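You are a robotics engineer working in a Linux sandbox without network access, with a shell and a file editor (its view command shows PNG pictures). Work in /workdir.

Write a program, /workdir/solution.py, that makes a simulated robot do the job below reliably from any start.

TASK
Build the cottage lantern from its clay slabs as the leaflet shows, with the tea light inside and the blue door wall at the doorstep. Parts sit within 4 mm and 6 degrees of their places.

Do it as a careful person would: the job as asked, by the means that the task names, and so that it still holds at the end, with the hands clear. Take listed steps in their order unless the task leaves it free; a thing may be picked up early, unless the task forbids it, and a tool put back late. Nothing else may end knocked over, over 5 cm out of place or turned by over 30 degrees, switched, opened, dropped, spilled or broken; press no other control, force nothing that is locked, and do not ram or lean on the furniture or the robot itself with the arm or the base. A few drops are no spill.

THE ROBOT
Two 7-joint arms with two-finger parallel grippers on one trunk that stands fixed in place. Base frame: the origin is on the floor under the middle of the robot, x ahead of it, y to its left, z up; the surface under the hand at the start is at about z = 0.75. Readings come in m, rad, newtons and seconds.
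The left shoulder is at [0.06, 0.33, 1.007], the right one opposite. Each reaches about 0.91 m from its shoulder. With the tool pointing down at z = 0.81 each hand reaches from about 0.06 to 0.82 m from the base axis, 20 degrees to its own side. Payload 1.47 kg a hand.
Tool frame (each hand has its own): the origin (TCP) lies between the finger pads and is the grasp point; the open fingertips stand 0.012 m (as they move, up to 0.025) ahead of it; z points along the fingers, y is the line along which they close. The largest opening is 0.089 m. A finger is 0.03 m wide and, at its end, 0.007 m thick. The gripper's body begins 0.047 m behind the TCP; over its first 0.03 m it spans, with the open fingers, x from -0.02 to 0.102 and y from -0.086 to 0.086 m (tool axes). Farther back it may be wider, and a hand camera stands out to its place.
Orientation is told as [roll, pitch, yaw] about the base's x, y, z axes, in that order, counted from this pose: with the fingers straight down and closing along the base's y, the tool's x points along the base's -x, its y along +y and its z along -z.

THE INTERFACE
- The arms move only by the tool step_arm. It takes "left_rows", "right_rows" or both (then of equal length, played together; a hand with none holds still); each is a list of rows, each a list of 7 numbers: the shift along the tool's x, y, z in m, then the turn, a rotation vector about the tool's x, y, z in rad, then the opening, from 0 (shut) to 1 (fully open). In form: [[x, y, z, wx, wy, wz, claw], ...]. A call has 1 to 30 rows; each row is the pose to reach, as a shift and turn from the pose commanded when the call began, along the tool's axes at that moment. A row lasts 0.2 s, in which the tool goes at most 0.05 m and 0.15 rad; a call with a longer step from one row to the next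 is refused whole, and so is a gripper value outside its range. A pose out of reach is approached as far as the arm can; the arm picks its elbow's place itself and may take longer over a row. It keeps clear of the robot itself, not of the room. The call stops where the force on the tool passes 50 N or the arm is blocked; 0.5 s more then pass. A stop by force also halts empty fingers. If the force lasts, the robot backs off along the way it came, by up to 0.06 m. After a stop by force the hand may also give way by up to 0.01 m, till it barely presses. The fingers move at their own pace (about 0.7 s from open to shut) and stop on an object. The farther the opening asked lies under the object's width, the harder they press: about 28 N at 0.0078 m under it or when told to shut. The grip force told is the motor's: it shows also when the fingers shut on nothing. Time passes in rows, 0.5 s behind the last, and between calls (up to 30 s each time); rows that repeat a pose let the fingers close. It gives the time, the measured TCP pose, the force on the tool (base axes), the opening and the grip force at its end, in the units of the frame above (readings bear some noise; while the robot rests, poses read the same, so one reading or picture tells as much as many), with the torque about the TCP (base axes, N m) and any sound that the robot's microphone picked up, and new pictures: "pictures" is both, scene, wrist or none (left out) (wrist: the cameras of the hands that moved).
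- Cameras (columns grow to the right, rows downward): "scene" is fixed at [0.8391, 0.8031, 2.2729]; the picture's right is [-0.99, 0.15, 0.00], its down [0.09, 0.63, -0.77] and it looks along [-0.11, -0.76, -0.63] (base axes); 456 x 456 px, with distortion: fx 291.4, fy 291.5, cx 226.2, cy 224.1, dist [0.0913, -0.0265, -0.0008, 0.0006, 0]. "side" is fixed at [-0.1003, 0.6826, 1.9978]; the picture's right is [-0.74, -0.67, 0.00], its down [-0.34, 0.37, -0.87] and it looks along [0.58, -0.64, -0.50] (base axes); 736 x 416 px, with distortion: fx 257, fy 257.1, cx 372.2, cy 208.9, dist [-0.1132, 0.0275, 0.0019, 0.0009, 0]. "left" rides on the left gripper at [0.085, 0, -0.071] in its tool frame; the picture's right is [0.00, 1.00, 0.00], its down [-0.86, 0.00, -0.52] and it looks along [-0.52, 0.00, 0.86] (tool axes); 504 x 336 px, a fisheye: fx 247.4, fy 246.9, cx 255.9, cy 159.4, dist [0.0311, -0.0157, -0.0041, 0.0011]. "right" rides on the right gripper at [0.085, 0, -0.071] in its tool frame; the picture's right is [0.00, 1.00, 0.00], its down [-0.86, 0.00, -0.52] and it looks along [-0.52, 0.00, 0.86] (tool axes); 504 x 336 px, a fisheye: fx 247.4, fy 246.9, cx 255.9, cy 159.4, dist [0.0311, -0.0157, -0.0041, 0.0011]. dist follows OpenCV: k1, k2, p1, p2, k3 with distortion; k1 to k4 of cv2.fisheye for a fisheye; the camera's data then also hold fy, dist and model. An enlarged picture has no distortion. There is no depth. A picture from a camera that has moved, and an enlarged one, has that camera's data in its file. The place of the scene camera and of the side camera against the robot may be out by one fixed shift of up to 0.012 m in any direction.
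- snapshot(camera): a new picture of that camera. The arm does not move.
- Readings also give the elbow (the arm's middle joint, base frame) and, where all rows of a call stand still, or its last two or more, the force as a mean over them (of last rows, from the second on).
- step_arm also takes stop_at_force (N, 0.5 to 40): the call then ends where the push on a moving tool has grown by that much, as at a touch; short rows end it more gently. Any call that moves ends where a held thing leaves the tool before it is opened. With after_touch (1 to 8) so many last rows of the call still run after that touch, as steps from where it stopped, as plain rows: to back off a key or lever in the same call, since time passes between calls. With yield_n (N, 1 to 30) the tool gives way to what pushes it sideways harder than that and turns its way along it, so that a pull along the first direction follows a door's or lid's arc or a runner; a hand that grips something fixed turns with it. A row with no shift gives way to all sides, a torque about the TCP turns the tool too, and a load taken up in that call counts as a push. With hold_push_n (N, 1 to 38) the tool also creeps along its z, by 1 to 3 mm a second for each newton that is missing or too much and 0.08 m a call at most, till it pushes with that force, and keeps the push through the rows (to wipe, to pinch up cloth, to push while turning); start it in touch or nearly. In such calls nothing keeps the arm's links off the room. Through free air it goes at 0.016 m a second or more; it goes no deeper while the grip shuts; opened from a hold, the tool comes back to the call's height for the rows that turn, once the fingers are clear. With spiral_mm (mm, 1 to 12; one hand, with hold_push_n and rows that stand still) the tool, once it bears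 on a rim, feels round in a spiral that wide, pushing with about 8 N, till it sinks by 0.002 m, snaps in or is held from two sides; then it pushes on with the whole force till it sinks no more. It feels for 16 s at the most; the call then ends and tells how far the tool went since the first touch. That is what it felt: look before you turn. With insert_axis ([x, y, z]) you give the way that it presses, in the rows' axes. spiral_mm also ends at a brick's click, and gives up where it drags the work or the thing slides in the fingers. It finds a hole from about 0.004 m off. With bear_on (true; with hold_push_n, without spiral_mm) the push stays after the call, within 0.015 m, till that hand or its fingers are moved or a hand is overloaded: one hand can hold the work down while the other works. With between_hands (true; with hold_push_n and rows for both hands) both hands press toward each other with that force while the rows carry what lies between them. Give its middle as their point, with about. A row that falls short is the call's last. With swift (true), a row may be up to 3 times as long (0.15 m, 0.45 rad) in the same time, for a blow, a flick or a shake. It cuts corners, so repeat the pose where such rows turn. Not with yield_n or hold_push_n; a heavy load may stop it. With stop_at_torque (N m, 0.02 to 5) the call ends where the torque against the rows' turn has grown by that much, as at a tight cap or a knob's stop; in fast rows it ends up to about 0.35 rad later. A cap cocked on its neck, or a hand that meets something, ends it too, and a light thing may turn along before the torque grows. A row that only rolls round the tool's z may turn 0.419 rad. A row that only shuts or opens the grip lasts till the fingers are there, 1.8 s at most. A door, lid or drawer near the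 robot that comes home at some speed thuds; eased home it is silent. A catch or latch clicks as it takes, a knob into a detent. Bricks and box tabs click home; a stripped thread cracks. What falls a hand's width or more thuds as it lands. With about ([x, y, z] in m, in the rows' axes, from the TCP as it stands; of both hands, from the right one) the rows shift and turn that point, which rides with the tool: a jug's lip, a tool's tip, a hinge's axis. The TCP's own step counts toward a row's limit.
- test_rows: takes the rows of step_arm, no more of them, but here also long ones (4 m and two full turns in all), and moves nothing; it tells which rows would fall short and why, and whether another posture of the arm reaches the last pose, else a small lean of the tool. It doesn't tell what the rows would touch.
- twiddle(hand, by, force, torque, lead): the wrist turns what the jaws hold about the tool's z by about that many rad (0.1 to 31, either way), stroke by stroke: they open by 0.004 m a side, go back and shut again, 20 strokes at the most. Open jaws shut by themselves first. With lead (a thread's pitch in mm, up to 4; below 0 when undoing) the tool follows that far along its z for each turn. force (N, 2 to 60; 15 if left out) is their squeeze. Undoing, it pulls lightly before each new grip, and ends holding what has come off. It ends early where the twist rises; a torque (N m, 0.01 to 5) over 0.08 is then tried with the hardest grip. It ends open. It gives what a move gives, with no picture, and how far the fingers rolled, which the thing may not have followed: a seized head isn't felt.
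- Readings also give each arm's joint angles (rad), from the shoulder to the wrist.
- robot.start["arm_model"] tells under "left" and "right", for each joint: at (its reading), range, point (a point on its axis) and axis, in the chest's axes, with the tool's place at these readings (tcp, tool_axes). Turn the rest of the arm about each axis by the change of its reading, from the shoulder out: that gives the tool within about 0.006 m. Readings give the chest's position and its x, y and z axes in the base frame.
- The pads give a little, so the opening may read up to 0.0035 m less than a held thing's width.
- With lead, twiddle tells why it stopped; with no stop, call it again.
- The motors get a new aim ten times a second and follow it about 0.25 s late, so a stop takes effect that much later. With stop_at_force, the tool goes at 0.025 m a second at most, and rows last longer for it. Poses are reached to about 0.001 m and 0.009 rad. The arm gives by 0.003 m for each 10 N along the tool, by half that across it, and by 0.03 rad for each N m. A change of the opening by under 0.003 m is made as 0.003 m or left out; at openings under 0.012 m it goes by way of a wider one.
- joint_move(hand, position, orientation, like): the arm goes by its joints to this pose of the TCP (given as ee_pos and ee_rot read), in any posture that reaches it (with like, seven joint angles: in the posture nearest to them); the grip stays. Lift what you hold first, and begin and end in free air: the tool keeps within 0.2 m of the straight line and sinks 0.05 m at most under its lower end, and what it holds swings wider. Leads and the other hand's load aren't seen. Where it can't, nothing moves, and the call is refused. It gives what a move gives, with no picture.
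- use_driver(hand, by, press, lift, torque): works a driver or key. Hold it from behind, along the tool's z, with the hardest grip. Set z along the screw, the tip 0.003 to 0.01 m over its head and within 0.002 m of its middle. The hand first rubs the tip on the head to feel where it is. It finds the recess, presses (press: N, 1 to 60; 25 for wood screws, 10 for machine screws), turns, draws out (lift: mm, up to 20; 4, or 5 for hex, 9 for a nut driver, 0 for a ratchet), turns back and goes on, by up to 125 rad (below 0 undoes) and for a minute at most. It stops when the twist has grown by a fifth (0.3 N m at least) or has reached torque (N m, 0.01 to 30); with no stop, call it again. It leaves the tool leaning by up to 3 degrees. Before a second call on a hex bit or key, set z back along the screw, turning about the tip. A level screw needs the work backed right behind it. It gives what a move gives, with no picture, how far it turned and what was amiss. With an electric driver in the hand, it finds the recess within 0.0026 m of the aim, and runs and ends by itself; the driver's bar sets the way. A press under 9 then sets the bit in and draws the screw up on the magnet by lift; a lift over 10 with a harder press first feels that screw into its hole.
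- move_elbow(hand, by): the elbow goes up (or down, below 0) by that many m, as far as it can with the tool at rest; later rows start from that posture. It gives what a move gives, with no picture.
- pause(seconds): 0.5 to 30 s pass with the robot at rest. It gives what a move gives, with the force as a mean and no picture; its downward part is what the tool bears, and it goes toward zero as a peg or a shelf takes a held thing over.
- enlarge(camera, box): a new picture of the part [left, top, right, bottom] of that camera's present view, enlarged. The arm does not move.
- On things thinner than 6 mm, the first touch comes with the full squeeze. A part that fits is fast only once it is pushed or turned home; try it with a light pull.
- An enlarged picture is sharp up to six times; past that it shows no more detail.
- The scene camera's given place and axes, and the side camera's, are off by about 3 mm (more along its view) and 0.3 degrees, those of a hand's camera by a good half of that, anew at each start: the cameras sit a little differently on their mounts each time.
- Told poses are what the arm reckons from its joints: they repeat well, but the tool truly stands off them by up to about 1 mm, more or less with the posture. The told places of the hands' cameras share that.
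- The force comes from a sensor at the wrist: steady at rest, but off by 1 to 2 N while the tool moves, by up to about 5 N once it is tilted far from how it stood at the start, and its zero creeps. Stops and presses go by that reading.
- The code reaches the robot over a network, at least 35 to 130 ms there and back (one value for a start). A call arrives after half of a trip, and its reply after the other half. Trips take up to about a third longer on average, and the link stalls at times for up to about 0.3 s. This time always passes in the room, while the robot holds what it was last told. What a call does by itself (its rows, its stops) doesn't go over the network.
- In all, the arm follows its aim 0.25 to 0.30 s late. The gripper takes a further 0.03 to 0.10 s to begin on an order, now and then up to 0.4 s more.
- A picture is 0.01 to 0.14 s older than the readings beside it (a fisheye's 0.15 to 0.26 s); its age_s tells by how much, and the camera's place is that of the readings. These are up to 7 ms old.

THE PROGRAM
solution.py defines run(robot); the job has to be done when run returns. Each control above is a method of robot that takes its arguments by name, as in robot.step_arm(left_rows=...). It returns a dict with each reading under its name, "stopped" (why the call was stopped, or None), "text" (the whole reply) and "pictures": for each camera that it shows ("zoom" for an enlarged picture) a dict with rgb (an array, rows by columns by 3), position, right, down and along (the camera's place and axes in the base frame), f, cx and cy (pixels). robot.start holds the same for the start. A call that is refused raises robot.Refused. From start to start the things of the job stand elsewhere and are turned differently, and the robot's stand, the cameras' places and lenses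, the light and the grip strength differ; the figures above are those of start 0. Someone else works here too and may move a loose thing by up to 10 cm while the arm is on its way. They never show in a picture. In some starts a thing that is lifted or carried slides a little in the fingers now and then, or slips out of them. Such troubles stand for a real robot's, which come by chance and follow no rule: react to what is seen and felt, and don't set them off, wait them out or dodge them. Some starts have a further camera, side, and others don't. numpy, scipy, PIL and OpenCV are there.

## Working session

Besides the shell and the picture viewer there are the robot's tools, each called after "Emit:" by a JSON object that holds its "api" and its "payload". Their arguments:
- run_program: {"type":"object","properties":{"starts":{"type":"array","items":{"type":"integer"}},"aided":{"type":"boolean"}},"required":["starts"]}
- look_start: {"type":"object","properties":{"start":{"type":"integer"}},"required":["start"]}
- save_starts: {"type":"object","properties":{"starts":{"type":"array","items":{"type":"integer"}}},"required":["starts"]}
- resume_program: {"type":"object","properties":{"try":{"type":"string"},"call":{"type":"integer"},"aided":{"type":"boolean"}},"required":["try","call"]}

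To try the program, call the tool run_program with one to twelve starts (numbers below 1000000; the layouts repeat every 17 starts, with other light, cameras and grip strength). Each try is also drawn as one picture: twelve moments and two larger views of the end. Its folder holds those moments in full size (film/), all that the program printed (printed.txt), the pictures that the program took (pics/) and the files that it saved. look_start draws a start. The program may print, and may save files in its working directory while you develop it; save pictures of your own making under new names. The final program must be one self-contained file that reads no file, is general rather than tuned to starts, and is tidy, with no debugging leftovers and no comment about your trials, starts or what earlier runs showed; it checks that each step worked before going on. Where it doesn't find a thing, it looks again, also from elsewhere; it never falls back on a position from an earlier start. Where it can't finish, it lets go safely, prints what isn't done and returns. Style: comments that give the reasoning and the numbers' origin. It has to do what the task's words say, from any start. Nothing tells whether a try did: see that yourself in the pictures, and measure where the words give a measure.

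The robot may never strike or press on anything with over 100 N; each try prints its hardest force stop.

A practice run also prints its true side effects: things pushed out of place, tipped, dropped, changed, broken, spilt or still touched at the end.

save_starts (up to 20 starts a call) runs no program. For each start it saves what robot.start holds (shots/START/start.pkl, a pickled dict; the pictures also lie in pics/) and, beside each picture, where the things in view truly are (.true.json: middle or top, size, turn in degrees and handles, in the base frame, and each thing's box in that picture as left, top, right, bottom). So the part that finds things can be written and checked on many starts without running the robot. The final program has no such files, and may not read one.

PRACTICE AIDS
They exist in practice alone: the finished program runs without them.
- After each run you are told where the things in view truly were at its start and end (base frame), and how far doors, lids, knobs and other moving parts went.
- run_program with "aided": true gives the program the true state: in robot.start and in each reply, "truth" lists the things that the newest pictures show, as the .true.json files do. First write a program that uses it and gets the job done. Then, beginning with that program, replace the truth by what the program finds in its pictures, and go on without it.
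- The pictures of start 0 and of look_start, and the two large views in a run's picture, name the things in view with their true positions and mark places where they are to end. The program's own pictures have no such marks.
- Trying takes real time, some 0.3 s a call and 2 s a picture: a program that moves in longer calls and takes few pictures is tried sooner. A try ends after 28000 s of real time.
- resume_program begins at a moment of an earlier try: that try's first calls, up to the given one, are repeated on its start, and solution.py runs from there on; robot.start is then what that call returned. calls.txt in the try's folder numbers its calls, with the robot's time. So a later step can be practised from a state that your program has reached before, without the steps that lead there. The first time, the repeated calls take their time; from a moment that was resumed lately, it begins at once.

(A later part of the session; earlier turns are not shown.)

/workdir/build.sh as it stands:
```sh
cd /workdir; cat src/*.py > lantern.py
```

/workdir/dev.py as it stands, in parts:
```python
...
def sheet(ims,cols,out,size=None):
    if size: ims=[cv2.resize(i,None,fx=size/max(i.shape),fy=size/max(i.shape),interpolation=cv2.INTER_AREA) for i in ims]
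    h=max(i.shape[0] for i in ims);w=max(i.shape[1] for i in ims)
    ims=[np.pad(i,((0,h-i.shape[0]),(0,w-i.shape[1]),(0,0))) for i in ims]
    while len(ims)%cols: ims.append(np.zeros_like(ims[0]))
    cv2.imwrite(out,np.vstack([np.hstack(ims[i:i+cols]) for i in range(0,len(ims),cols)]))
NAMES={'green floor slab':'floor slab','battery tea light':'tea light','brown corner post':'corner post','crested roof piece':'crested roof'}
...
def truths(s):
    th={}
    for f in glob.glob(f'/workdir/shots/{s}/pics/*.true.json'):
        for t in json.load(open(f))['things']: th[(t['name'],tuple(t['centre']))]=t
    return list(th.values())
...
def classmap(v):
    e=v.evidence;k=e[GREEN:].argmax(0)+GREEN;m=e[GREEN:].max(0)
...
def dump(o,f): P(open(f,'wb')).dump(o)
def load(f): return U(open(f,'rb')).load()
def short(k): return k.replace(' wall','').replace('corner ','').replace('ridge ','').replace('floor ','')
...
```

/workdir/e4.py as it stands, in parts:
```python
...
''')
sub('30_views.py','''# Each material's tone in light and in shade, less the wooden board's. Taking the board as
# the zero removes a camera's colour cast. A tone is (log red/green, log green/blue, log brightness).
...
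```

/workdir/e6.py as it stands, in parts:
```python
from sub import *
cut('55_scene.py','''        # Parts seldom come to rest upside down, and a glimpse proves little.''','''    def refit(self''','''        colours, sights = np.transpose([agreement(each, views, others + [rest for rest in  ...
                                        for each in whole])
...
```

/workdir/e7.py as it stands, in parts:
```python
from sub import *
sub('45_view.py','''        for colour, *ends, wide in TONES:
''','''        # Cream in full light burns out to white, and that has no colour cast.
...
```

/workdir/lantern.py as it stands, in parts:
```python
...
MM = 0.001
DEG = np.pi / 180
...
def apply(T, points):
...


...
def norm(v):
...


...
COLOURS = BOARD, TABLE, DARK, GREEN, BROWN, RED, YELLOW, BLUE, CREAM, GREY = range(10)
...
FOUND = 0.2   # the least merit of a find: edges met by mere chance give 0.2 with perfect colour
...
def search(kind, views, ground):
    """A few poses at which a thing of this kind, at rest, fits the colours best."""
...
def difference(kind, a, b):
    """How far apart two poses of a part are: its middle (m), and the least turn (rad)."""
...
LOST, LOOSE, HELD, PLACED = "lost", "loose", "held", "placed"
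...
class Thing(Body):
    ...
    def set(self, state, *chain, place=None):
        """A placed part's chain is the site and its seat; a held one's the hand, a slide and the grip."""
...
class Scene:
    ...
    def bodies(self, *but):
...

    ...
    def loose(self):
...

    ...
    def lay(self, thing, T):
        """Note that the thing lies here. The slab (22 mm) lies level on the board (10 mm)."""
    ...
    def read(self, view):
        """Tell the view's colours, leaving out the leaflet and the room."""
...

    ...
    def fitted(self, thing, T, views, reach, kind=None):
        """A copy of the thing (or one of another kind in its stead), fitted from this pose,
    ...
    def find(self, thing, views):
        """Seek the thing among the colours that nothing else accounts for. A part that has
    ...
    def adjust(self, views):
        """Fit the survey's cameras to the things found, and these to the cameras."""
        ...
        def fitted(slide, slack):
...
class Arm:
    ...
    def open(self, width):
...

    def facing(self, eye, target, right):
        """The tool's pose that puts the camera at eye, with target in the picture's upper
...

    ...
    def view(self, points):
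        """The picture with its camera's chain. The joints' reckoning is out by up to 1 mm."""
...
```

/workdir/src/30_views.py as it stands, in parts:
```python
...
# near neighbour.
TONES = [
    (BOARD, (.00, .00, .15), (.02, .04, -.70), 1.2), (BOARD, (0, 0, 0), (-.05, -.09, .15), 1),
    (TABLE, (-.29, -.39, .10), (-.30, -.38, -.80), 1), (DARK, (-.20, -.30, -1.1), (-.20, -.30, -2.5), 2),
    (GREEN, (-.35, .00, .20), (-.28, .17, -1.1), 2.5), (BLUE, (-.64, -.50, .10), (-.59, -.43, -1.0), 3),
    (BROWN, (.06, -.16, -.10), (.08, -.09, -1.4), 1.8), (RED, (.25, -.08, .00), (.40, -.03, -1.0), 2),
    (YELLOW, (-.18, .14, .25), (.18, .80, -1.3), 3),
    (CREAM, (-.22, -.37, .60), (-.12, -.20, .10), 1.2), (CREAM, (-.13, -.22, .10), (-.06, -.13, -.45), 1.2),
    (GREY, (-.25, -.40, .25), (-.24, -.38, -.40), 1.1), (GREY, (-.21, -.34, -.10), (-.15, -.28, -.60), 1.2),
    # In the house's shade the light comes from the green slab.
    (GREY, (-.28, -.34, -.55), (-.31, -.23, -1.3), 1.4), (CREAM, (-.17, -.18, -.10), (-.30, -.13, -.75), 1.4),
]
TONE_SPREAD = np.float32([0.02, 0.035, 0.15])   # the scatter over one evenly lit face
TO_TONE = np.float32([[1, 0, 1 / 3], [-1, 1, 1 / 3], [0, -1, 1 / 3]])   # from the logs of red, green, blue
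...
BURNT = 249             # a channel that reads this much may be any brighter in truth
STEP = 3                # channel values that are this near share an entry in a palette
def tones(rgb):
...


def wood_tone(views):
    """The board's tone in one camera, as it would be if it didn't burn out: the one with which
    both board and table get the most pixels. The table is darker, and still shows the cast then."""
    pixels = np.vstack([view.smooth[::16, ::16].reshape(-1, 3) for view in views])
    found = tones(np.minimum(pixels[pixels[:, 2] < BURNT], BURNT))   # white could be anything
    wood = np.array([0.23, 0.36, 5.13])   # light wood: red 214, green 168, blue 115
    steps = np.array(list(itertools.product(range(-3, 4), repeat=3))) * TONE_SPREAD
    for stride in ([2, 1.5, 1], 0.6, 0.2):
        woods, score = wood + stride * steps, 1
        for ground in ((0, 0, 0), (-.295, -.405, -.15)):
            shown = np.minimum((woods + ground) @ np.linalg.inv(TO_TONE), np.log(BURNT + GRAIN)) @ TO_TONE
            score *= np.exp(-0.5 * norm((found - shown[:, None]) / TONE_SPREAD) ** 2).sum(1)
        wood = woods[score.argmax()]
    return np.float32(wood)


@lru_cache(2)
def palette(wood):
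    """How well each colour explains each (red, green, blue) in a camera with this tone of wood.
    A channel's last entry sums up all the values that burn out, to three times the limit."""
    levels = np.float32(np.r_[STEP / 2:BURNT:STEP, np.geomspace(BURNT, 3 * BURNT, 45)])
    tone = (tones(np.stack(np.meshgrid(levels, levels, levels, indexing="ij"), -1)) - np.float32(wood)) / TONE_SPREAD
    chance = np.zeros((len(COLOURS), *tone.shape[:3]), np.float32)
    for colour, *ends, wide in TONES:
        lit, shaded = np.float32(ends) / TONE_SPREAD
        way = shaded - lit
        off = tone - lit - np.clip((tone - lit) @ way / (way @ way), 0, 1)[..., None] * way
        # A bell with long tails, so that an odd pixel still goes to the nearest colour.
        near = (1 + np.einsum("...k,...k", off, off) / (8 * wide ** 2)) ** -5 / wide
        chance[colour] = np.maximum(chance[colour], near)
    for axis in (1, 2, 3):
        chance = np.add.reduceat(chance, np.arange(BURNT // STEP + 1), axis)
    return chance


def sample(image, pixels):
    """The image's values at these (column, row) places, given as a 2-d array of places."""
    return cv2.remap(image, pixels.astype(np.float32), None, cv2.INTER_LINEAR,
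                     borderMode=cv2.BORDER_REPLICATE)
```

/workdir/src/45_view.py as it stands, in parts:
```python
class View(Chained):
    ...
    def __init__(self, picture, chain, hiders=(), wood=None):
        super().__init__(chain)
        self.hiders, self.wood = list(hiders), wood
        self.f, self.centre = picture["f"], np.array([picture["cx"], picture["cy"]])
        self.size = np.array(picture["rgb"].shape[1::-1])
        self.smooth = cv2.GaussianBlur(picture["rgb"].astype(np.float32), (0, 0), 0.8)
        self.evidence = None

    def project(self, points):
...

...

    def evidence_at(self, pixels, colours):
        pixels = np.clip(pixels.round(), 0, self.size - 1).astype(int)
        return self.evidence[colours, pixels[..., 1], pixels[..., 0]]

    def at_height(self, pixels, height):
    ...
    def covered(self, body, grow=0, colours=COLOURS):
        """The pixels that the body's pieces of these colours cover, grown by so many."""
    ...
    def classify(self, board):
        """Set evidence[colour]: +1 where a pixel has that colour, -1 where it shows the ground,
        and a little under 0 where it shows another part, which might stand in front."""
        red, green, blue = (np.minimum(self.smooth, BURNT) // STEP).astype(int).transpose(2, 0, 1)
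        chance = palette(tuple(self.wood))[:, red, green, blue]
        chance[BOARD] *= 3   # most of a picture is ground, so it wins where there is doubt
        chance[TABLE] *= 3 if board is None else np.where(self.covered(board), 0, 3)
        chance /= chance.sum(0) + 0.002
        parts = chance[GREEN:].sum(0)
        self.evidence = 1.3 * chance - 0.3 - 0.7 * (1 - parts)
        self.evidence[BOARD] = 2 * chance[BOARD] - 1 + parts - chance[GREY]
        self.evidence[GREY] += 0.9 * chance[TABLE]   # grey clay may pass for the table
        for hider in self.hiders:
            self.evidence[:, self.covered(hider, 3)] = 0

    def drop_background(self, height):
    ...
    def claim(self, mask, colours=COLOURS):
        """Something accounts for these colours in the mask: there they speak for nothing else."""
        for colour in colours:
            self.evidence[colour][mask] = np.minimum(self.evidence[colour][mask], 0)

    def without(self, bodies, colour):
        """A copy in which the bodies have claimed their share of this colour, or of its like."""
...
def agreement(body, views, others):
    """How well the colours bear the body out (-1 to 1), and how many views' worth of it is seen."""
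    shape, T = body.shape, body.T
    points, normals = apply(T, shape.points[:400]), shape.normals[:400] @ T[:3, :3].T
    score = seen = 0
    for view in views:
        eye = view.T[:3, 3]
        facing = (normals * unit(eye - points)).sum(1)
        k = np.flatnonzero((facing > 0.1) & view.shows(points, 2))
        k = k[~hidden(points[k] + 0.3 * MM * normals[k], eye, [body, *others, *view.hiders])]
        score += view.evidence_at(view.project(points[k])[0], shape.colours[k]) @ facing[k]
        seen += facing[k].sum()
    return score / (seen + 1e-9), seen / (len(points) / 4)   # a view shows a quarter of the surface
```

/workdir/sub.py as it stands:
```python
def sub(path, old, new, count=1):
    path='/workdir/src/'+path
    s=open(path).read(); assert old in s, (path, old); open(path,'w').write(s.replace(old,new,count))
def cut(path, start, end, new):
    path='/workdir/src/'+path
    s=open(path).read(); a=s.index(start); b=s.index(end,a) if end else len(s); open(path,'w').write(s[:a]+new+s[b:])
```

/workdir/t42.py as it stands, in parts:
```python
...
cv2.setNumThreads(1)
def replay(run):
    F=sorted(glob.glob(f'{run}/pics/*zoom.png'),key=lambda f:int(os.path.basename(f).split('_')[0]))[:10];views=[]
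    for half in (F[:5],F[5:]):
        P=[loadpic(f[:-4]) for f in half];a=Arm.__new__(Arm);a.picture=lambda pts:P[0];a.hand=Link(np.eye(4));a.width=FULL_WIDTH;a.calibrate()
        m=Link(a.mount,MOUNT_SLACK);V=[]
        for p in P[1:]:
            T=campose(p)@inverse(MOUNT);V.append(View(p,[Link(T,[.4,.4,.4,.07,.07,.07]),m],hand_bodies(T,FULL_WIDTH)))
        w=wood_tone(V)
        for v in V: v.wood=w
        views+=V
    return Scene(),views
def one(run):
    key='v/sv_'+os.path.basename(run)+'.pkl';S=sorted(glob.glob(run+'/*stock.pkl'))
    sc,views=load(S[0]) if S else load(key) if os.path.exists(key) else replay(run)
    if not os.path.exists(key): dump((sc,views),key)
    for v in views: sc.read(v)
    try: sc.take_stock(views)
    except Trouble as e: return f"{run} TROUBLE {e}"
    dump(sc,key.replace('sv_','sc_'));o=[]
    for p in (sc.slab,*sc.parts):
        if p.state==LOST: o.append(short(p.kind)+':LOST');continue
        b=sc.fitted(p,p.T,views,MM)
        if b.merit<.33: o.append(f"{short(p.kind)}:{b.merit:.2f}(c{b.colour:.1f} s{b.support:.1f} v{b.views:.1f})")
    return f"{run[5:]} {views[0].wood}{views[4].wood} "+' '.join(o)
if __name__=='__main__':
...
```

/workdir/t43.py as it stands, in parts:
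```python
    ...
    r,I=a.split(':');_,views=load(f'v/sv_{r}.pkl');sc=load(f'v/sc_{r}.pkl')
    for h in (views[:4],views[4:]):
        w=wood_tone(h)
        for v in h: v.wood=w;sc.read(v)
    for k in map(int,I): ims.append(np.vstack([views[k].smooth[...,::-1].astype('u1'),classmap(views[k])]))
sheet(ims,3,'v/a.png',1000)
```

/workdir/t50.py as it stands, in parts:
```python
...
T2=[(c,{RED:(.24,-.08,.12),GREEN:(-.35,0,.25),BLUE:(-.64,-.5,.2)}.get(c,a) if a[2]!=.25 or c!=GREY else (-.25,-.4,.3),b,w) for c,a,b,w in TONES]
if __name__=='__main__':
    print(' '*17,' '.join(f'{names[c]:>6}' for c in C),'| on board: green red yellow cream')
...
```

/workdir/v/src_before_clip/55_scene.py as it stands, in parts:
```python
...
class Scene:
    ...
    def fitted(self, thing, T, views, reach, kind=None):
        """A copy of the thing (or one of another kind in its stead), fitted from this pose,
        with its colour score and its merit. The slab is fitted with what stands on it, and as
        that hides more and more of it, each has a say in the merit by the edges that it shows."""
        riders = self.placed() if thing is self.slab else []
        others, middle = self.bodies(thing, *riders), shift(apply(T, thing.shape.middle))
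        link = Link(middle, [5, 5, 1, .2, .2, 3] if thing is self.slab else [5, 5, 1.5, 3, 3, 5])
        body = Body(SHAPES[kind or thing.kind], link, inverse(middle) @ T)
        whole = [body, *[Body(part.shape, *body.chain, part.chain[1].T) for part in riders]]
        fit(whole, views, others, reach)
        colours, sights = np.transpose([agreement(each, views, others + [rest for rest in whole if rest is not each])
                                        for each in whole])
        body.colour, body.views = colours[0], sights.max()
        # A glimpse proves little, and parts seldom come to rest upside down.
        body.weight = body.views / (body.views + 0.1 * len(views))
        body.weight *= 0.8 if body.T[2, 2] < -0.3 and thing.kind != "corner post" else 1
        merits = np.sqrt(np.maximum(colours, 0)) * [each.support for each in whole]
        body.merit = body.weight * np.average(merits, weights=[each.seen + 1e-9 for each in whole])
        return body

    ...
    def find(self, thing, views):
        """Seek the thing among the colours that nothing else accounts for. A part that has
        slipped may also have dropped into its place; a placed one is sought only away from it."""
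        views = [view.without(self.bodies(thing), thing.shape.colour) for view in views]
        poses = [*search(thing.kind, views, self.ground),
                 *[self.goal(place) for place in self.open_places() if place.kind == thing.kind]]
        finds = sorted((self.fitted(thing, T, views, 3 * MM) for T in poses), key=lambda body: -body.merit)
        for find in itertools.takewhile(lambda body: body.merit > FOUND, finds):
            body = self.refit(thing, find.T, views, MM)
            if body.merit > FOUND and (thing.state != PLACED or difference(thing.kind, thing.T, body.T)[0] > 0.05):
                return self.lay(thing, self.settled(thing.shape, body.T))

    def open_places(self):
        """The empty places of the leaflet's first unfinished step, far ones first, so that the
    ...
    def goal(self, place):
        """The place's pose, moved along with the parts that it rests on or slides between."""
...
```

```bash
cd /workdir; python3 - <<'E'
from sub import *
cut('30_views.py','TONES = [','TONE_SPREAD =','''TONES = [
    (BOARD, (.00, .00, .15), (.02, .04, -.70), 1.2), (BOARD, (-.05, -.09, .15), (0, 0, 0), 1),
    (TABLE, (-.29, -.39, .10), (-.30, -.38, -.80), 1), (DARK, (-.20, -.30, -1.1), (-.20, -.30, -2.5), 2),
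    (GREEN, (-.35, .00, .25), (-.28, .17, -1.1), 2.5), (BLUE, (-.64, -.50, .20), (-.59, -.43, -1.0), 3),
    (BROWN, (.06, -.16, -.10), (.08, -.09, -1.4), 1.8), (RED, (.24, -.08, .12), (.40, -.03, -1.0), 2),
    (YELLOW, (-.18, .14, .25), (.18, .80, -1.3), 3),
    (CREAM, (-.22, -.37, .60), (-.12, -.20, .10), 1.2), (CREAM, (-.13, -.22, .10), (-.06, -.13, -.45), 1.2),
    (GREY, (-.25, -.40, .30), (-.24, -.38, -.40), 1.1), (GREY, (-.21, -.34, -.10), (-.15, -.28, -.60), 1.2),
    # In the house's shade the light comes from the green slab.
    (GREY, (-.28, -.34, -.55), (-.31, -.23, -1.3), 1.4), (CREAM, (-.17, -.18, -.10), (-.30, -.13, -.75), 1.4),
]
''')
cut('30_views.py','@lru_cache(2)','def sample(','''@lru_cache(2)
def palette(wood):
    """How well each colour explains each (red, green, blue) in a camera with this tone of wood.
    A channel's last entry sums up all the values that burn out, to three times the limit."""
    levels = np.float32(np.r_[STEP / 2:BURNT:STEP, np.geomspace(BURNT + 1, 3 * BURNT, 45)])
    rgb = np.stack(np.meshgrid(levels, levels, levels, indexing="ij"), -1)
    tone, burnt = (tones(rgb) - np.float32(wood)) / TONE_SPREAD, (rgb > BURNT).any(-1)
    chance = np.zeros((len(COLOURS), *burnt.shape), np.float32)
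    for colour, *ends, wide in TONES:
        lit, shaded = np.float32(ends) / TONE_SPREAD
        way = shaded - lit
        off = tone - lit - np.clip((tone - lit) @ way / (way @ way), 0, 1)[..., None] * way
        # A bell with long tails, so that an odd pixel still goes to the nearest colour.
        near = (1 + np.einsum("...k,...k", off, off) / (8 * wide ** 2)) ** -5 / wide
        # What burns out loses its hue, and is told by its brightness alone. That calls for a
        # sharper limit: hardly one pixel in twenty is brighter than its material's tone in light.
        near *= np.exp(-5 * np.maximum(tone[..., 2] - lit[2] + 0.3, 0) * burnt)
        chance[colour] = np.maximum(chance[colour], near)
    for axis in (1, 2, 3):
        chance = np.add.reduceat(chance, np.arange(BURNT // STEP + 1), axis)
    return chance


''')
sub('30_views.py','    return np.float32(wood)\n','    return tuple(wood)\n')
sub('45_view.py','palette(tuple(self.wood))[:, red, green, blue]','np.ascontiguousarray(palette(tuple(self.wood))[:, red, green, blue])')
s=open('t42.py').read()
s=s.replace("    for v in views: sc.read(v)\n","""    for h in (views[:4],views[4:]):
        if GAIN:
            g=np.exp(GAIN-wood_tone(h)[2])
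            for v in h: v.smooth=np.minimum(v.smooth*max(g,1),254.5).astype('f4')
        w=wood_tone(h)
        for v in h: v.wood=w;sc.read(v)
    ref=load(key.replace('sv_','sc_')) if os.path.exists(key.replace('sv_','sc_')) else None
""")
s=s.replace("    dump(sc,key.replace('sv_','sc_'));o=[]","""    o=[]
    if not ref or 'keep' in sys.argv: dump(sc,key.replace('sv_','sc_'))
    for p in (sc.slab,*sc.parts) if ref else ():
        d=[difference(p.kind,p.T,q.T) for q in (ref.slab,*ref.parts) if q.kind==p.kind and q.state!=LOST]
        if d and p.state!=LOST and (min(d)[0]>3*MM or min(d)[1]>8*DEG): o.append(f"{short(p.kind)}:DIFF{min(d)[0]*1000:.0f}/{min(d)[1]/DEG:.0f}")""")
s=s.replace("{views[0].wood}{views[4].wood}","{views[0].wood[2]:.2f} {views[4].wood[2]:.2f}").replace("def replay","GAIN=float(os.environ.get('GAIN',0))\ndef replay").replace("b.merit<.33","b.merit<.3")
open('t42.py','w').write(s)
E
sh build.sh; export OMP_NUM_THREADS=1; time python3 t42.py '02[0-6]' > v/o0.txt; cat v/o0.txt
```

```text
020_start1 5.10 5.04 beam:DIFF4/44
020_start10 4.95 5.10 
020_start11 4.89 5.07 post:DIFF3/100
020_start2 4.98 5.07 
020_start8 4.98 5.25 post:DIFF1/89 post:0.30(c0.8 s0.4 v2.5)
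020_start9 5.01 5.10 
021_start12 5.16 5.22 
021_start13 5.07 5.10 
021_start14 5.10 5.04 
021_start15 5.10 5.16 tea light:DIFF16/125 chimney pot:DIFF0/180
021_start16 5.04 5.10 beam:DIFF4/7
021_start8 4.98 5.25 
022_start17 4.92 5.04 
022_start21 5.52 5.16 window:DIFF5/14 chimney pot:0.29(c0.4 s0.5 v3.4)
022_start23 5.01 5.04 
022_start30 5.04 5.19 
023_start17 4.92 5.04 
023_start25 4.98 5.04 
023_start28 5.04 5.13 post:DIFF0/90
023_start31 4.86 5.10 
024_start19 4.89 5.07 
024_start20 4.86 5.25 
025_start101 5.04 5.01 
025_start1010 5.07 5.25 
025_start202 5.10 5.07 tea light:DIFF16/125
025_start303 4.98 5.10 
025_start404 5.07 5.10 
025_start505 5.07 5.19 
025_start606 4.89 5.07 
025_start707 4.95 5.16 
025_start808 4.98 5.10 
025_start909 5.07 5.13 
026_start10205 4.98 5.10 
026_start11906 5.04 5.04 post:DIFF0/90
026_start1700 4.95 5.07 
026_start3401 4.92 5.01 
026_start5102 4.95 5.04 
026_start6803 5.01 5.13 chimney pot:DIFF0/180
026_start8504 4.98 5.22 short grey:DIFF71/0
real	6m3.414s
user	11m30.674s
sys	0m11.084s
```

```bash
cd /workdir; cat > t52.py <<'E'
from dev import *
r,kind=sys.argv[1:3];s=int(r.split('start')[1])%17
print([(t['centre'],t['tilt']) for t in truths(s) if NAMES.get(t['name'],t['name'])==kind])
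_,views=load(f'v/sv_{r}.pkl');sc=load(f'v/sc_{r}.pkl')
for h in (views[:4],views[4:]):
    w=wood_tone(h)
    for v in h: v.wood=w;sc.read(v)
p=[p for p in sc.parts if p.kind==kind][0];print('ref',apply(p.T,p.shape.middle)*1000,p.T[2,2])
vs=[v.without(sc.bodies(p),p.shape.colour) for v in views]
for k in range(3):
  for T in [p.T,*search(kind,vs,sc.ground)]:
    b=sc.fitted(p,T,vs,3*MM);print(k,apply(b.T,b.shape.middle)*1000,f'{b.T[2,2]:.2f} m{b.merit:.2f} c{b.colour:.2f} s{b.support:.2f}') if b.merit>.1 else 0
ims=[]
for v in views:
    u=v.project(apply(p.T,p.shape.middle))[0].astype(int)
    if (u>40).all() and (u<v.size-40).all():
        c=lambda im:cv2.resize(im[u[1]-40:u[1]+40,u[0]-40:u[0]+40],None,fx=3,fy=3,interpolation=cv2.INTER_NEAREST)
        ims.append(np.vstack([c(v.smooth[...,::-1].astype('u1')),c(classmap(v))]))
sheet(ims,6,'v/a.png')
E
python3 t52.py 025_start202 'tea light'
```

```text
[([0.408, -0.215, 0.774], 26)]
ref [ 407.62 -215.27  773.65] 0.9075992678540046
0 [ 407.87 -215.22  774.61] 0.90 m0.50 c0.77 s0.65
0 [ 407.89 -215.23  774.68] 0.91 m0.51 c0.77 s0.65
0 [ 406.48 -214.94  758.34] -0.80 m0.29 c0.74 s0.47
0 [ 412.46 -219.71  772.26] -0.03 m0.16 c0.58 s0.25
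1 [ 407.87 -215.22  774.61] 0.90 m0.50 c0.77 s0.65
1 [ 414.1  -214.32  773.81] 0.98 m0.28 c0.67 s0.39
1 [ 406.66 -214.87  758.23] -0.82 m0.30 c0.77 s0.48
1 [ 418.52 -214.99  772.63] 0.74 m0.27 c0.67 s0.37
2 [ 407.87 -215.22  774.61] 0.90 m0.50 c0.77 s0.65
2 [ 406.5  -214.79  758.39] -0.80 m0.29 c0.74 s0.47
2 [ 414.27 -214.76  773.81] 0.97 m0.28 c0.66 s0.39
```

View /workdir/v/a.png

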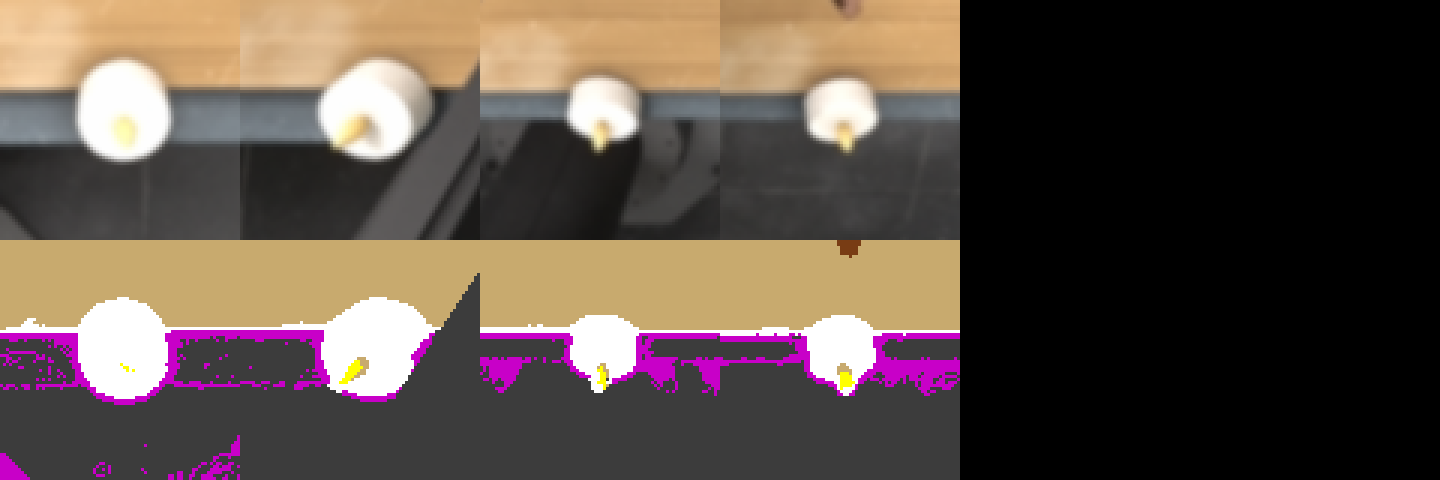

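```bash
cd /workdir; cat > t53.py <<'E'
"""how often does find() give the reference pose, for the parts that lie tilted"""
from dev import *
from multiprocessing import Pool
import lantern as L
cv2.setNumThreads(1)
def one(r):
    _,views=load(f'v/sv_{r}.pkl');sc=load(f'v/sc_{r}.pkl');o=[]
    for h in (views[:4],views[4:]):
        w=wood_tone(h)
        for v in h: v.wood=w;sc.read(v)
    sc.adjust(views)
    for p in sc.loose():
        if np.abs(p.T[2,:3]).max()>.995: continue
        T0=p.T;m0=sc.fitted(p,T0,views,MM).merit;res=[];t=time.time()
        for k in range(6):
            p.set(LOST);sc.find(p,views)
            if p.state==LOST: res.append('LOST');continue
            d=difference(p.kind,p.T,T0)
            if d[0]>3*MM or d[1]>8*DEG: res.append(f'{d[0]*1000:.0f}/{d[1]/DEG:.0f}:{sc.fitted(p,p.T,views,MM).merit:.2f}')
        sc.lay(p,T0)
        o.append(f"{short(p.kind)} t{np.arccos(abs(p.T[2,:3]).max())/DEG:.0f} m{m0:.2f} {(time.time()-t)/6:.1f}s {' '.join(res)}")
    return f"{r}(L{int(r.split('start')[1])%17}) "+' | '.join(o)
if __name__=='__main__':
    with Pool(2) as p:
        for r in p.imap(one,[f[5:-4] for f in sorted(glob.glob('v/sc_'+sys.argv[1]+'_*'))]): print(r,flush=True)
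E
export OMP_NUM_THREADS=1; time python3 t53.py '02[156]'; grep -n "tea light" src/20_shapes.py
```

```text
021_start12(L12) beam t7 m0.50 0.7s  | tea light t23 m0.53 0.8s 16/128:0.38 16/128:0.38
021_start13(L13) 
021_start14(L14) 
021_start15(L15) tea light t25 m0.52 0.8s 16/125:0.35 16/125:0.35
021_start16(L16) tea light t19 m0.54 0.8s 
021_start8(L8) post t11 m0.40 0.5s 0/91:0.29 5/91:0.34
025_start101(L16) tea light t19 m0.54 0.8s 
025_start1010(L7) 
025_start202(L15) tea light t25 m0.57 0.7s 
025_start303(L14) 
025_start404(L13) 
025_start505(L12) beam t7 m0.49 0.7s  | tea light t22 m0.53 0.7s 16/127:0.37 16/128:0.37
025_start606(L11) post t9 m0.39 0.4s 
025_start707(L10) tea light t25 m0.51 0.7s 11/59:0.27 12/42:0.28
025_start808(L9) beam t8 m0.41 0.7s 
025_start909(L8) 
026_start10205(L5) 
026_start11906(L6) 
026_start1700(L0) 
026_start3401(L1) chimney pot t15 m0.54 0.4s 
026_start5102(L2) 
026_start6803(L3) beam t7 m0.47 0.6s  | tea light t19 m0.52 0.7s 
026_start8504(L4) 
206:    "tea light": Shape([(lathe([(19, 0), (19, 17)], 32), CREAM, 0.7),
real	1m29.119s
user	2m44.664s
sys	0m3.944s
```

```bash
cd /workdir; python3 - <<'E'
from sub import *
sub('55_scene.py','''        # A glimpse proves little, and parts seldom come to rest upside down.
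        body.weight = body.views / (body.views + 0.1 * len(views))
        body.weight *= 0.8 if body.T[2, 2] < -0.3 and thing.kind != "corner post" else 1
''','''        # A glimpse proves little, parts seldom come to rest upside down, and none is sunk in the table.
        body.weight = body.views / (body.views + 0.1 * len(views))
        body.weight *= 0.8 if body.T[2, 2] < -0.3 and thing.kind != "corner post" else 1
        body.weight *= 0.5 if apply(body.T, body.shape.hull)[:, 2].min() < self.board.T[2, 3] - 4 * MM else 1
''')
sub('55_scene.py','''        poses = [*search(thing.kind, views, self.ground),
                 *[self.goal(place) for place in self.open_places() if place.kind == thing.kind]]
        finds = sorted((self.fitted(thing, T, views, 3 * MM) for T in poses), key=lambda body: -body.merit)
''','''        poses, finds = [self.goal(place) for place in self.open_places() if place.kind == thing.kind], []
        for _ in range(4):   # the search goes by chance, so it is repeated while the best find is doubtful
            finds += [self.fitted(thing, T, views, 3 * MM) for T in (*poses, *search(thing.kind, views, self.ground))]
            finds.sort(key=lambda body: -body.merit)
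            poses = []
            if finds and finds[0].merit > 2 * FOUND:
                break
''')
E
sh build.sh; export OMP_NUM_THREADS=1; sed -i 's/range(6)/range(12)/;s,/6:,/12:,' t53.py; time python3 t53.py '02[156]' | grep '[a-z] t'
```

```text
021_start12(L12) beam t7 m0.50 0.7s  | tea light t23 m0.53 1.0s 
021_start15(L15) tea light t25 m0.52 0.9s 
021_start16(L16) tea light t19 m0.54 0.8s 
021_start8(L8) post t11 m0.40 1.2s 3/79:0.43 3/79:0.43 3/79:0.43 3/79:0.43 3/79:0.43 1/91:0.29
025_start101(L16) tea light t19 m0.54 0.9s 
025_start202(L15) tea light t25 m0.57 0.9s 
025_start505(L12) beam t7 m0.49 0.8s  | tea light t22 m0.53 0.9s 
025_start606(L11) post t9 m0.39 1.2s 
025_start707(L10) tea light t25 m0.51 0.9s 
025_start808(L9) beam t8 m0.41 0.8s 
026_start3401(L1) chimney pot t15 m0.54 0.5s 
026_start6803(L3) beam t7 m0.47 0.7s  | tea light t19 m0.52 0.9s 
real	2m26.826s
user	4m25.012s
sys	0m6.413s
```

```bash
cd /workdir; export OMP_NUM_THREADS=1; python3 t42.py '022' keep >/dev/null; python3 t42.py '026' keep > /dev/null; time GAIN=5.5 python3 t42.py '02[56]'
```

```text
runs/025_start101 TROUBLE the floor slab isn't found
025_start1010 5.52 5.52 tea light:DIFF10/132 chimney pot:DIFF1/180 slab:0.30(c0.2 s0.8 v7.1) chimney roof:0.25(c0.3 s0.6 v3.3) crested roof:0.21(c0.2 s0.5 v5.3) window:0.30(c0.4 s0.6 v3.4) gable:0.30(c0.6 s0.5 v2.9) gable:0.22(c0.3 s0.6 v2.3) tea light:0.28(c0.6 s0.5 v3.2)
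025_start202 5.52 5.49 chimney roof:0.26(c0.4 s0.5 v3.3) crested roof:0.29(c0.4 s0.5 v5.6) crested roof:0.25(c0.3 s0.5 v4.8) window:0.29(c0.4 s0.5 v2.9) gable:0.30(c0.6 s0.5 v2.0) gable:LOST short grey:0.29(c0.3 s0.7 v2.4) chimney pot:0.28(c0.6 s0.5 v3.4)
025_start303 5.49 5.52 tea light:DIFF4/9 crested roof:0.25(c0.3 s0.5 v5.5) crested roof:0.21(c0.2 s0.5 v4.5) window:0.30(c0.4 s0.6 v3.5) gable:LOST short grey:0.28(c0.3 s0.7 v2.9) tea light:0.29(c0.6 s0.4 v5.2)
025_start404 5.49 5.49 crested roof:0.29(c0.4 s0.5 v5.2) gable:LOST
025_start505 5.52 5.55 crested roof:0.30(c0.5 s0.5 v5.4) gable:0.23(c0.7 s0.4 v2.3) gable:0.20(c0.4 s0.4 v3.4) short grey:0.24(c0.3 s0.6 v2.6) short grey:LOST tea light:0.29(c0.5 s0.5 v6.3) chimney pot:0.28(c0.4 s0.5 v3.8)
025_start606 5.52 5.49 tea light:DIFF11/136 crested roof:0.22(c0.4 s0.4 v5.7) crested roof:0.20(c0.3 s0.4 v4.7) post:0.27(c0.6 s0.5 v2.2) gable:0.29(c0.6 s0.5 v2.5) gable:LOST short grey:0.28(c0.4 s0.5 v3.0) tea light:0.27(c0.6 s0.5 v3.8)
025_start707 5.52 5.49 chimney roof:0.22(c0.3 s0.5 v3.6) crested roof:0.26(c0.5 s0.4 v5.7) crested roof:0.26(c0.4 s0.5 v5.0) window:0.29(c0.5 s0.5 v3.1) gable:0.24(c0.7 s0.4 v2.4) gable:LOST
025_start808 5.52 5.52 tea light:DIFF4/8 chimney pot:DIFF4/16 chimney roof:0.29(c0.4 s0.5 v3.7) crested roof:0.24(c0.3 s0.5 v4.7) crested roof:0.24(c0.3 s0.5 v5.4) window:0.30(c0.6 s0.5 v3.6) gable:0.26(c0.6 s0.4 v3.0) gable:0.22(c0.5 s0.4 v2.7) tea light:0.27(c0.6 s0.4 v5.1) chimney pot:0.29(c0.6 s0.5 v3.7)
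025_start909 5.52 5.55 chimney pot:DIFF1/180 slab:0.22(c0.1 s0.8 v6.5) chimney roof:0.23(c0.3 s0.6 v2.7) crested roof:0.27(c0.3 s0.5 v5.4) crested roof:0.26(c0.3 s0.6 v5.2) long grey:0.26(c0.2 s0.7 v3.3) gable:0.27(c0.7 s0.4 v2.3) gable:LOST short grey:0.25(c0.2 s0.7 v2.6) short grey:LOST
runs/026_start10205 TROUBLE the floor slab isn't found
026_start11906 5.49 5.49 post:DIFF1/90 tea light:DIFF4/10 chimney pot:DIFF1/180 slab:0.29(c0.2 s0.7 v6.9) chimney roof:0.25(c0.4 s0.5 v3.9) crested roof:0.25(c0.4 s0.5 v4.5) crested roof:0.23(c0.3 s0.5 v5.5) window:0.26(c0.4 s0.5 v3.4) post:0.29(c0.4 s0.6 v2.4) gable:0.28(c0.7 s0.5 v2.1) gable:LOST short grey:0.28(c0.3 s0.7 v2.6) tea light:0.30(c0.6 s0.4 v6.3) chimney pot:0.26(c0.4 s0.6 v4.8)
runs/026_start1700 TROUBLE the floor slab isn't found
026_start3401 5.49 5.49 crested roof:0.29(c0.4 s0.5 v5.8) crested roof:0.25(c0.4 s0.5 v5.7) window:0.27(c0.4 s0.6 v2.6) gable:0.24(c0.6 s0.5 v1.7) gable:LOST short grey:LOST
026_start5102 5.49 5.49 tea light:DIFF4/9 slab:0.26(c0.2 s0.7 v6.8) chimney roof:LOST crested roof:0.22(c0.3 s0.5 v4.6) crested roof:0.22(c0.3 s0.4 v5.5) long grey:0.27(c0.3 s0.6 v3.3) window:0.30(c0.5 s0.5 v3.9) gable:LOST short grey:0.28(c0.4 s0.6 v3.1) short grey:0.21(c0.2 s0.6 v2.9) tea light:0.29(c0.6 s0.4 v6.4)
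runs/026_start6803 TROUBLE the floor slab isn't found
026_start8504 5.52 5.52 chimney roof:0.25(c0.4 s0.5 v4.1) crested roof:0.27(c0.4 s0.5 v5.2) crested roof:0.26(c0.4 s0.5 v5.4) gable:0.23(c0.7 s0.4 v2.1) gable:LOST short grey:LOST short grey:LOST tea light:0.25(c0.5 s0.4 v6.3) chimney pot:0.28(c0.5 s0.5 v3.3)
real	5m20.151s
user	9m44.345s
sys	0m5.156s
```

```bash
cd /workdir; cat > t43.py <<'E'
from dev import *
GAIN=float(os.environ.get('GAIN',0))
def get(r,GAIN=GAIN):
    _,views=load(f'v/sv_{r}.pkl');sc=load(f'v/sc_{r}.pkl')
    for h in (views[:4],views[4:]):
        if GAIN:
            g=np.exp(GAIN-wood_tone(h)[2])
            for v in h: v.smooth=np.minimum(v.smooth*max(g,1),254.5).astype('f4')
        w=wood_tone(h)
        for v in h: v.wood=w;sc.read(v)
    return sc,views
if __name__=='__main__':
  ims=[]
  for a in sys.argv[1:]:
    r,I=a.split(':');sc,views=get(r)
    for k in map(int,I): ims.append(np.vstack([views[k].smooth[...,::-1].astype('u1'),classmap(views[k])]))
    print([f"{short(p.kind)}:{b.merit:.2f}(c{b.colour:.1f} s{b.support:.1f})" for p in (sc.slab,*sc.parts) for b in [sc.fitted(p,p.T,views,MM)] if b.merit<.3])
  sheet(ims,3,'v/a.png',1000)
E
GAIN=5.5 python3 t43.py 025_start101:47 025_start404:6
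```

```text
['slab:0.18(c0.2 s0.5)', 'chimney roof:0.28(c0.3 s0.6)', 'crested roof:0.21(c0.4 s0.4)', 'window:0.27(c0.5 s0.5)', 'post:0.25(c0.5 s0.5)', 'gable:0.26(c0.5 s0.5)', 'gable:0.18(c0.3 s0.5)', 'short grey:0.22(c0.4 s0.5)', 'tea light:0.30(c0.5 s0.5)']
['slab:0.29(c0.3 s0.6)', 'crested roof:0.25(c0.4 s0.5)', 'crested roof:0.25(c0.4 s0.4)', 'window:0.26(c0.5 s0.5)', 'gable:0.28(c0.7 s0.5)', 'gable:0.16(c0.3 s0.4)', 'short grey:0.23(c0.2 s0.6)', 'short grey:0.25(c0.4 s0.5)', 'tea light:0.29(c0.6 s0.4)', 'chimney pot:0.26(c0.5 s0.4)']
```

View /workdir/v/a.png

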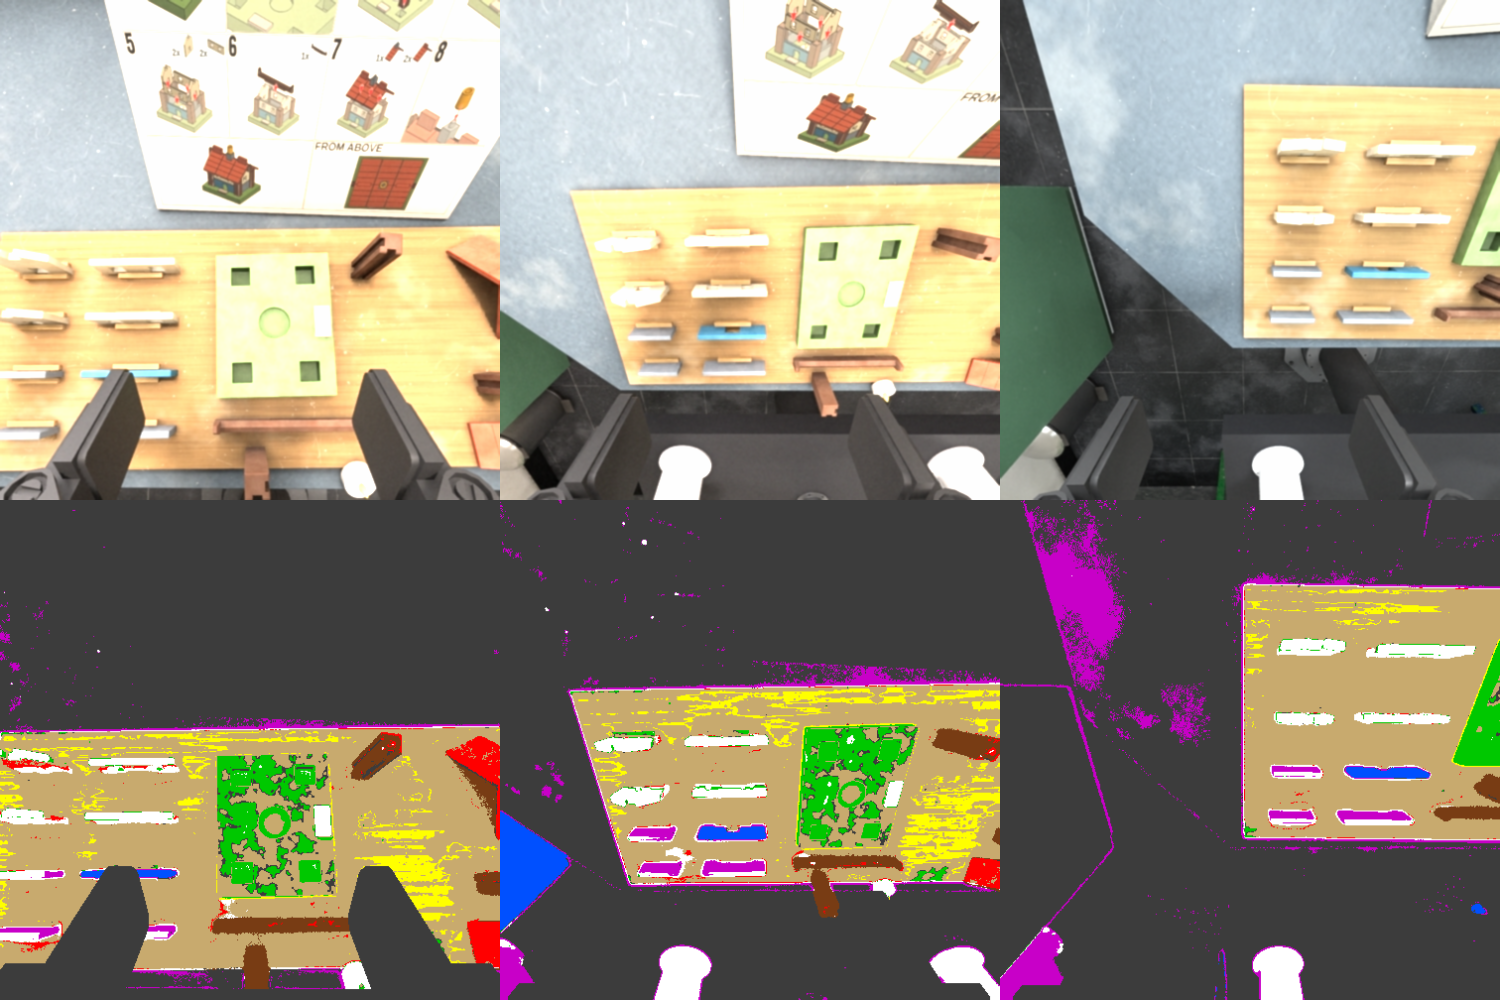

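```bash
cd /workdir; python3 - <<'E'
from sub import *
sub('45_view.py','''        score += view.evidence_at(view.project(points[k])[0], shape.colours[k]) @ facing[k]
''','''        pixels = view.project(points[k])[0]
        # A burnt-out pixel fits several colours, so that even the true one gets only half the evidence.
        doubt = 0.5 * (view.smooth[view.index(pixels)].max(1) >= BURNT)
        score += np.minimum(view.evidence_at(pixels, shape.colours[k]) + doubt, 1) @ facing[k]
''')
sub('45_view.py','''    def evidence_at(self, pixels, colours):
        pixels = np.clip(pixels.round(), 0, self.size - 1).astype(int)
        return self.evidence[colours, pixels[..., 1], pixels[..., 0]]
''','''    def index(self, pixels):
        pixels = np.clip(pixels.round(), 0, self.size - 1).astype(int)
        return pixels[..., 1], pixels[..., 0]

    def evidence_at(self, pixels, colours):
        return self.evidence[(colours, *self.index(pixels))]
''')
E
sh build.sh; cat > t54.py <<'E'
"""merit of the true poses, and the best false find of a further part of each kind"""
from t43 import *
from multiprocessing import Pool
cv2.setNumThreads(1)
def one(r):
    sc,views=get(r);sc.adjust(views);true={};false={}
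    for p in (sc.slab,*sc.parts):
        if p.state==LOST: return None
        true[p.kind]=min(true.get(p.kind,9),sc.fitted(p,p.T,views,MM).merit)
    for kind in true:
        if kind=='floor slab': continue
        p=Thing(kind);vs=[v.without(sc.bodies(),p.shape.colour) for v in views]
        false[kind]=max([0]+[sc.fitted(p,T,vs,3*MM).merit for k in range(2) for T in search(kind,vs,sc.ground)])
    return true,false
if __name__=='__main__':
    with Pool(2) as p: R=[x for x in p.map(one,[f[5:-4] for f in sorted(glob.glob('v/sc_'+sys.argv[1]+'_*'))]) if x]
    for k in R[0][0]: print(f'{k:16} true',np.sort([r[0][k] for r in R])[:4],' false',np.sort([r[1].get(k,0) for r in R])[::-1][:4])
E
export OMP_NUM_THREADS=1; python3 t54.py '02[56]'; GAIN=5.5 python3 t54.py '02[56]'
```

```text
floor slab       true [0.68 0.7  0.7  0.7 ]  false [0 0 0 0]
ridge beam       true [0.39 0.4  0.41 0.44]  false [0 0 0 0]
chimney roof     true [0.46 0.5  0.51 0.51]  false [0 0 0 0]
crested roof     true [0.44 0.46 0.47 0.49]  false [0 0 0 0]
door wall        true [0.41 0.41 0.44 0.45]  false [0.12 0.11 0.11 0.09]
long grey wall   true [0.36 0.38 0.39 0.43]  false [0.14 0.14 0.14 0.13]
window wall      true [0.34 0.35 0.35 0.37]  false [0.16 0.13 0.12 0.11]
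corner post      true [0.31 0.32 0.35 0.35]  false [0.05 0.03 0.01 0.  ]
gable wall       true [0.36 0.37 0.38 0.39]  false [0.1  0.09 0.09 0.08]
short grey wall  true [0.36 0.36 0.37 0.38]  false [0.14 0.14 0.14 0.13]
tea light        true [0.49 0.51 0.52 0.52]  false [0.33 0.1  0.1  0.08]
chimney pot      true [0.35 0.49 0.49 0.49]  false [0.08 0.   0.   0.  ]
floor slab       true [0.44 0.46 0.48 0.48]  false [0 0 0 0]
ridge beam       true [0.37 0.38 0.39 0.39]  false [0.17 0.08 0.07 0.06]
chimney roof     true [0.3  0.33 0.34 0.36]  false [0.37 0.33 0.32 0.32]
crested roof     true [0.26 0.3  0.32 0.32]  false [0.31 0.3  0.29 0.29]
door wall        true [0.44 0.45 0.45 0.45]  false [0.12 0.12 0.11 0.11]
long grey wall   true [0.36 0.37 0.39 0.4 ]  false [0.21 0.16 0.13 0.13]
window wall      true [0.28 0.3  0.33 0.33]  false [0.19 0.16 0.15 0.15]
corner post      true [0.27 0.29 0.32 0.33]  false [0.14 0.11 0.1  0.09]
gable wall       true [0.21 0.22 0.22 0.23]  false [0.19 0.17 0.16 0.14]
short grey wall  true [0.29 0.31 0.31 0.33]  false [0.15 0.14 0.13 0.13]
tea light        true [0.28 0.29 0.3  0.33]  false [0.15 0.13 0.13 0.11]
chimney pot      true [0.25 0.31 0.32 0.32]  false [0.09 0.08 0.08 0.08]
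```

```bash
cd /workdir; python3 - <<'E'
from sub import *
sub('45_view.py','''        # A burnt-out pixel fits several colours, so that even the true one gets only half the evidence.
        doubt = 0.5 * (view.smooth[view.index(pixels)].max(1) >= BURNT)
        score += np.minimum(view.evidence_at(pixels, shape.colours[k]) + doubt, 1) @ facing[k]
''','''        # A burnt-out pixel fits several colours, so that even the true one gets only half the evidence.
        evidence = view.evidence_at(pixels, shape.colours[k]) + 0.5 * view.burnt[view.index(pixels)]
        score += np.minimum(evidence, 1) @ facing[k]
''')
sub('45_view.py','''        for hider in self.hiders:
            self.evidence[:, self.covered(hider, 3)] = 0
''','''        self.burnt = self.smooth.max(2) >= BURNT
        for hider in self.hiders:
            mask = self.covered(hider, 3)
            self.evidence[:, mask] = self.burnt[mask] = 0
''')
sub('45_view.py','''speak for nothing else."""
''','''speak for nothing else."""
        self.burnt = self.burnt & ~mask
''')
sub('45_view.py','        self.evidence = None\n','        self.evidence = self.burnt = None\n')
s=open('t54.py').read()
s=s.replace("        false[kind]=max([0]+[sc.fitted(p,T,vs,3*MM).merit for k in range(2) for T in search(kind,vs,sc.ground)])","""        B=[sc.fitted(p,T,vs,3*MM) for k in range(2) for T in search(kind,vs,sc.ground)];false[kind]=max([0]+[b.merit for b in B])
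        for b in [b for b in B if b.merit>.2][:1]: print(r,kind,f'{b.merit:.2f} c{b.colour:.1f} s{b.support:.1f} v{b.views:.1f}',apply(b.T,b.shape.middle)*1000,b.T[2,2].round(1),min((norm(apply(q.T,q.shape.middle)-apply(b.T,b.shape.middle)).round(3),q.kind) for q in sc.parts),flush=True)""")
open('t54.py','w').write(s)
E
sh build.sh; export OMP_NUM_THREADS=1; python3 t54.py '02[56]' | grep "start\|tea"; GAIN=5.5 python3 t54.py '02[56]'
```

```text
tea light        true [0.49 0.51 0.52 0.52]  false [0.12 0.1  0.08 0.08]
floor slab       true [0.44 0.46 0.48 0.48]  false [0 0 0 0]
ridge beam       true [0.37 0.38 0.39 0.39]  false [0 0 0 0]
chimney roof     true [0.3  0.33 0.34 0.36]  false [0.09 0.08 0.08 0.08]
crested roof     true [0.26 0.3  0.32 0.32]  false [0 0 0 0]
door wall        true [0.44 0.45 0.45 0.45]  false [0.12 0.12 0.11 0.11]
long grey wall   true [0.36 0.37 0.39 0.4 ]  false [0.16 0.15 0.13 0.13]
window wall      true [0.28 0.3  0.33 0.33]  false [0.15 0.15 0.14 0.13]
corner post      true [0.27 0.29 0.32 0.32]  false [0.03 0.02 0.02 0.01]
gable wall       true [0.21 0.22 0.22 0.23]  false [0.12 0.11 0.1  0.1 ]
short grey wall  true [0.29 0.31 0.31 0.33]  false [0.14 0.13 0.13 0.13]
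tea light        true [0.27 0.29 0.3  0.33]  false [0.09 0.09 0.08 0.08]
chimney pot      true [0.25 0.31 0.32 0.32]  false [0.09 0.08 0.08 0.08]
```

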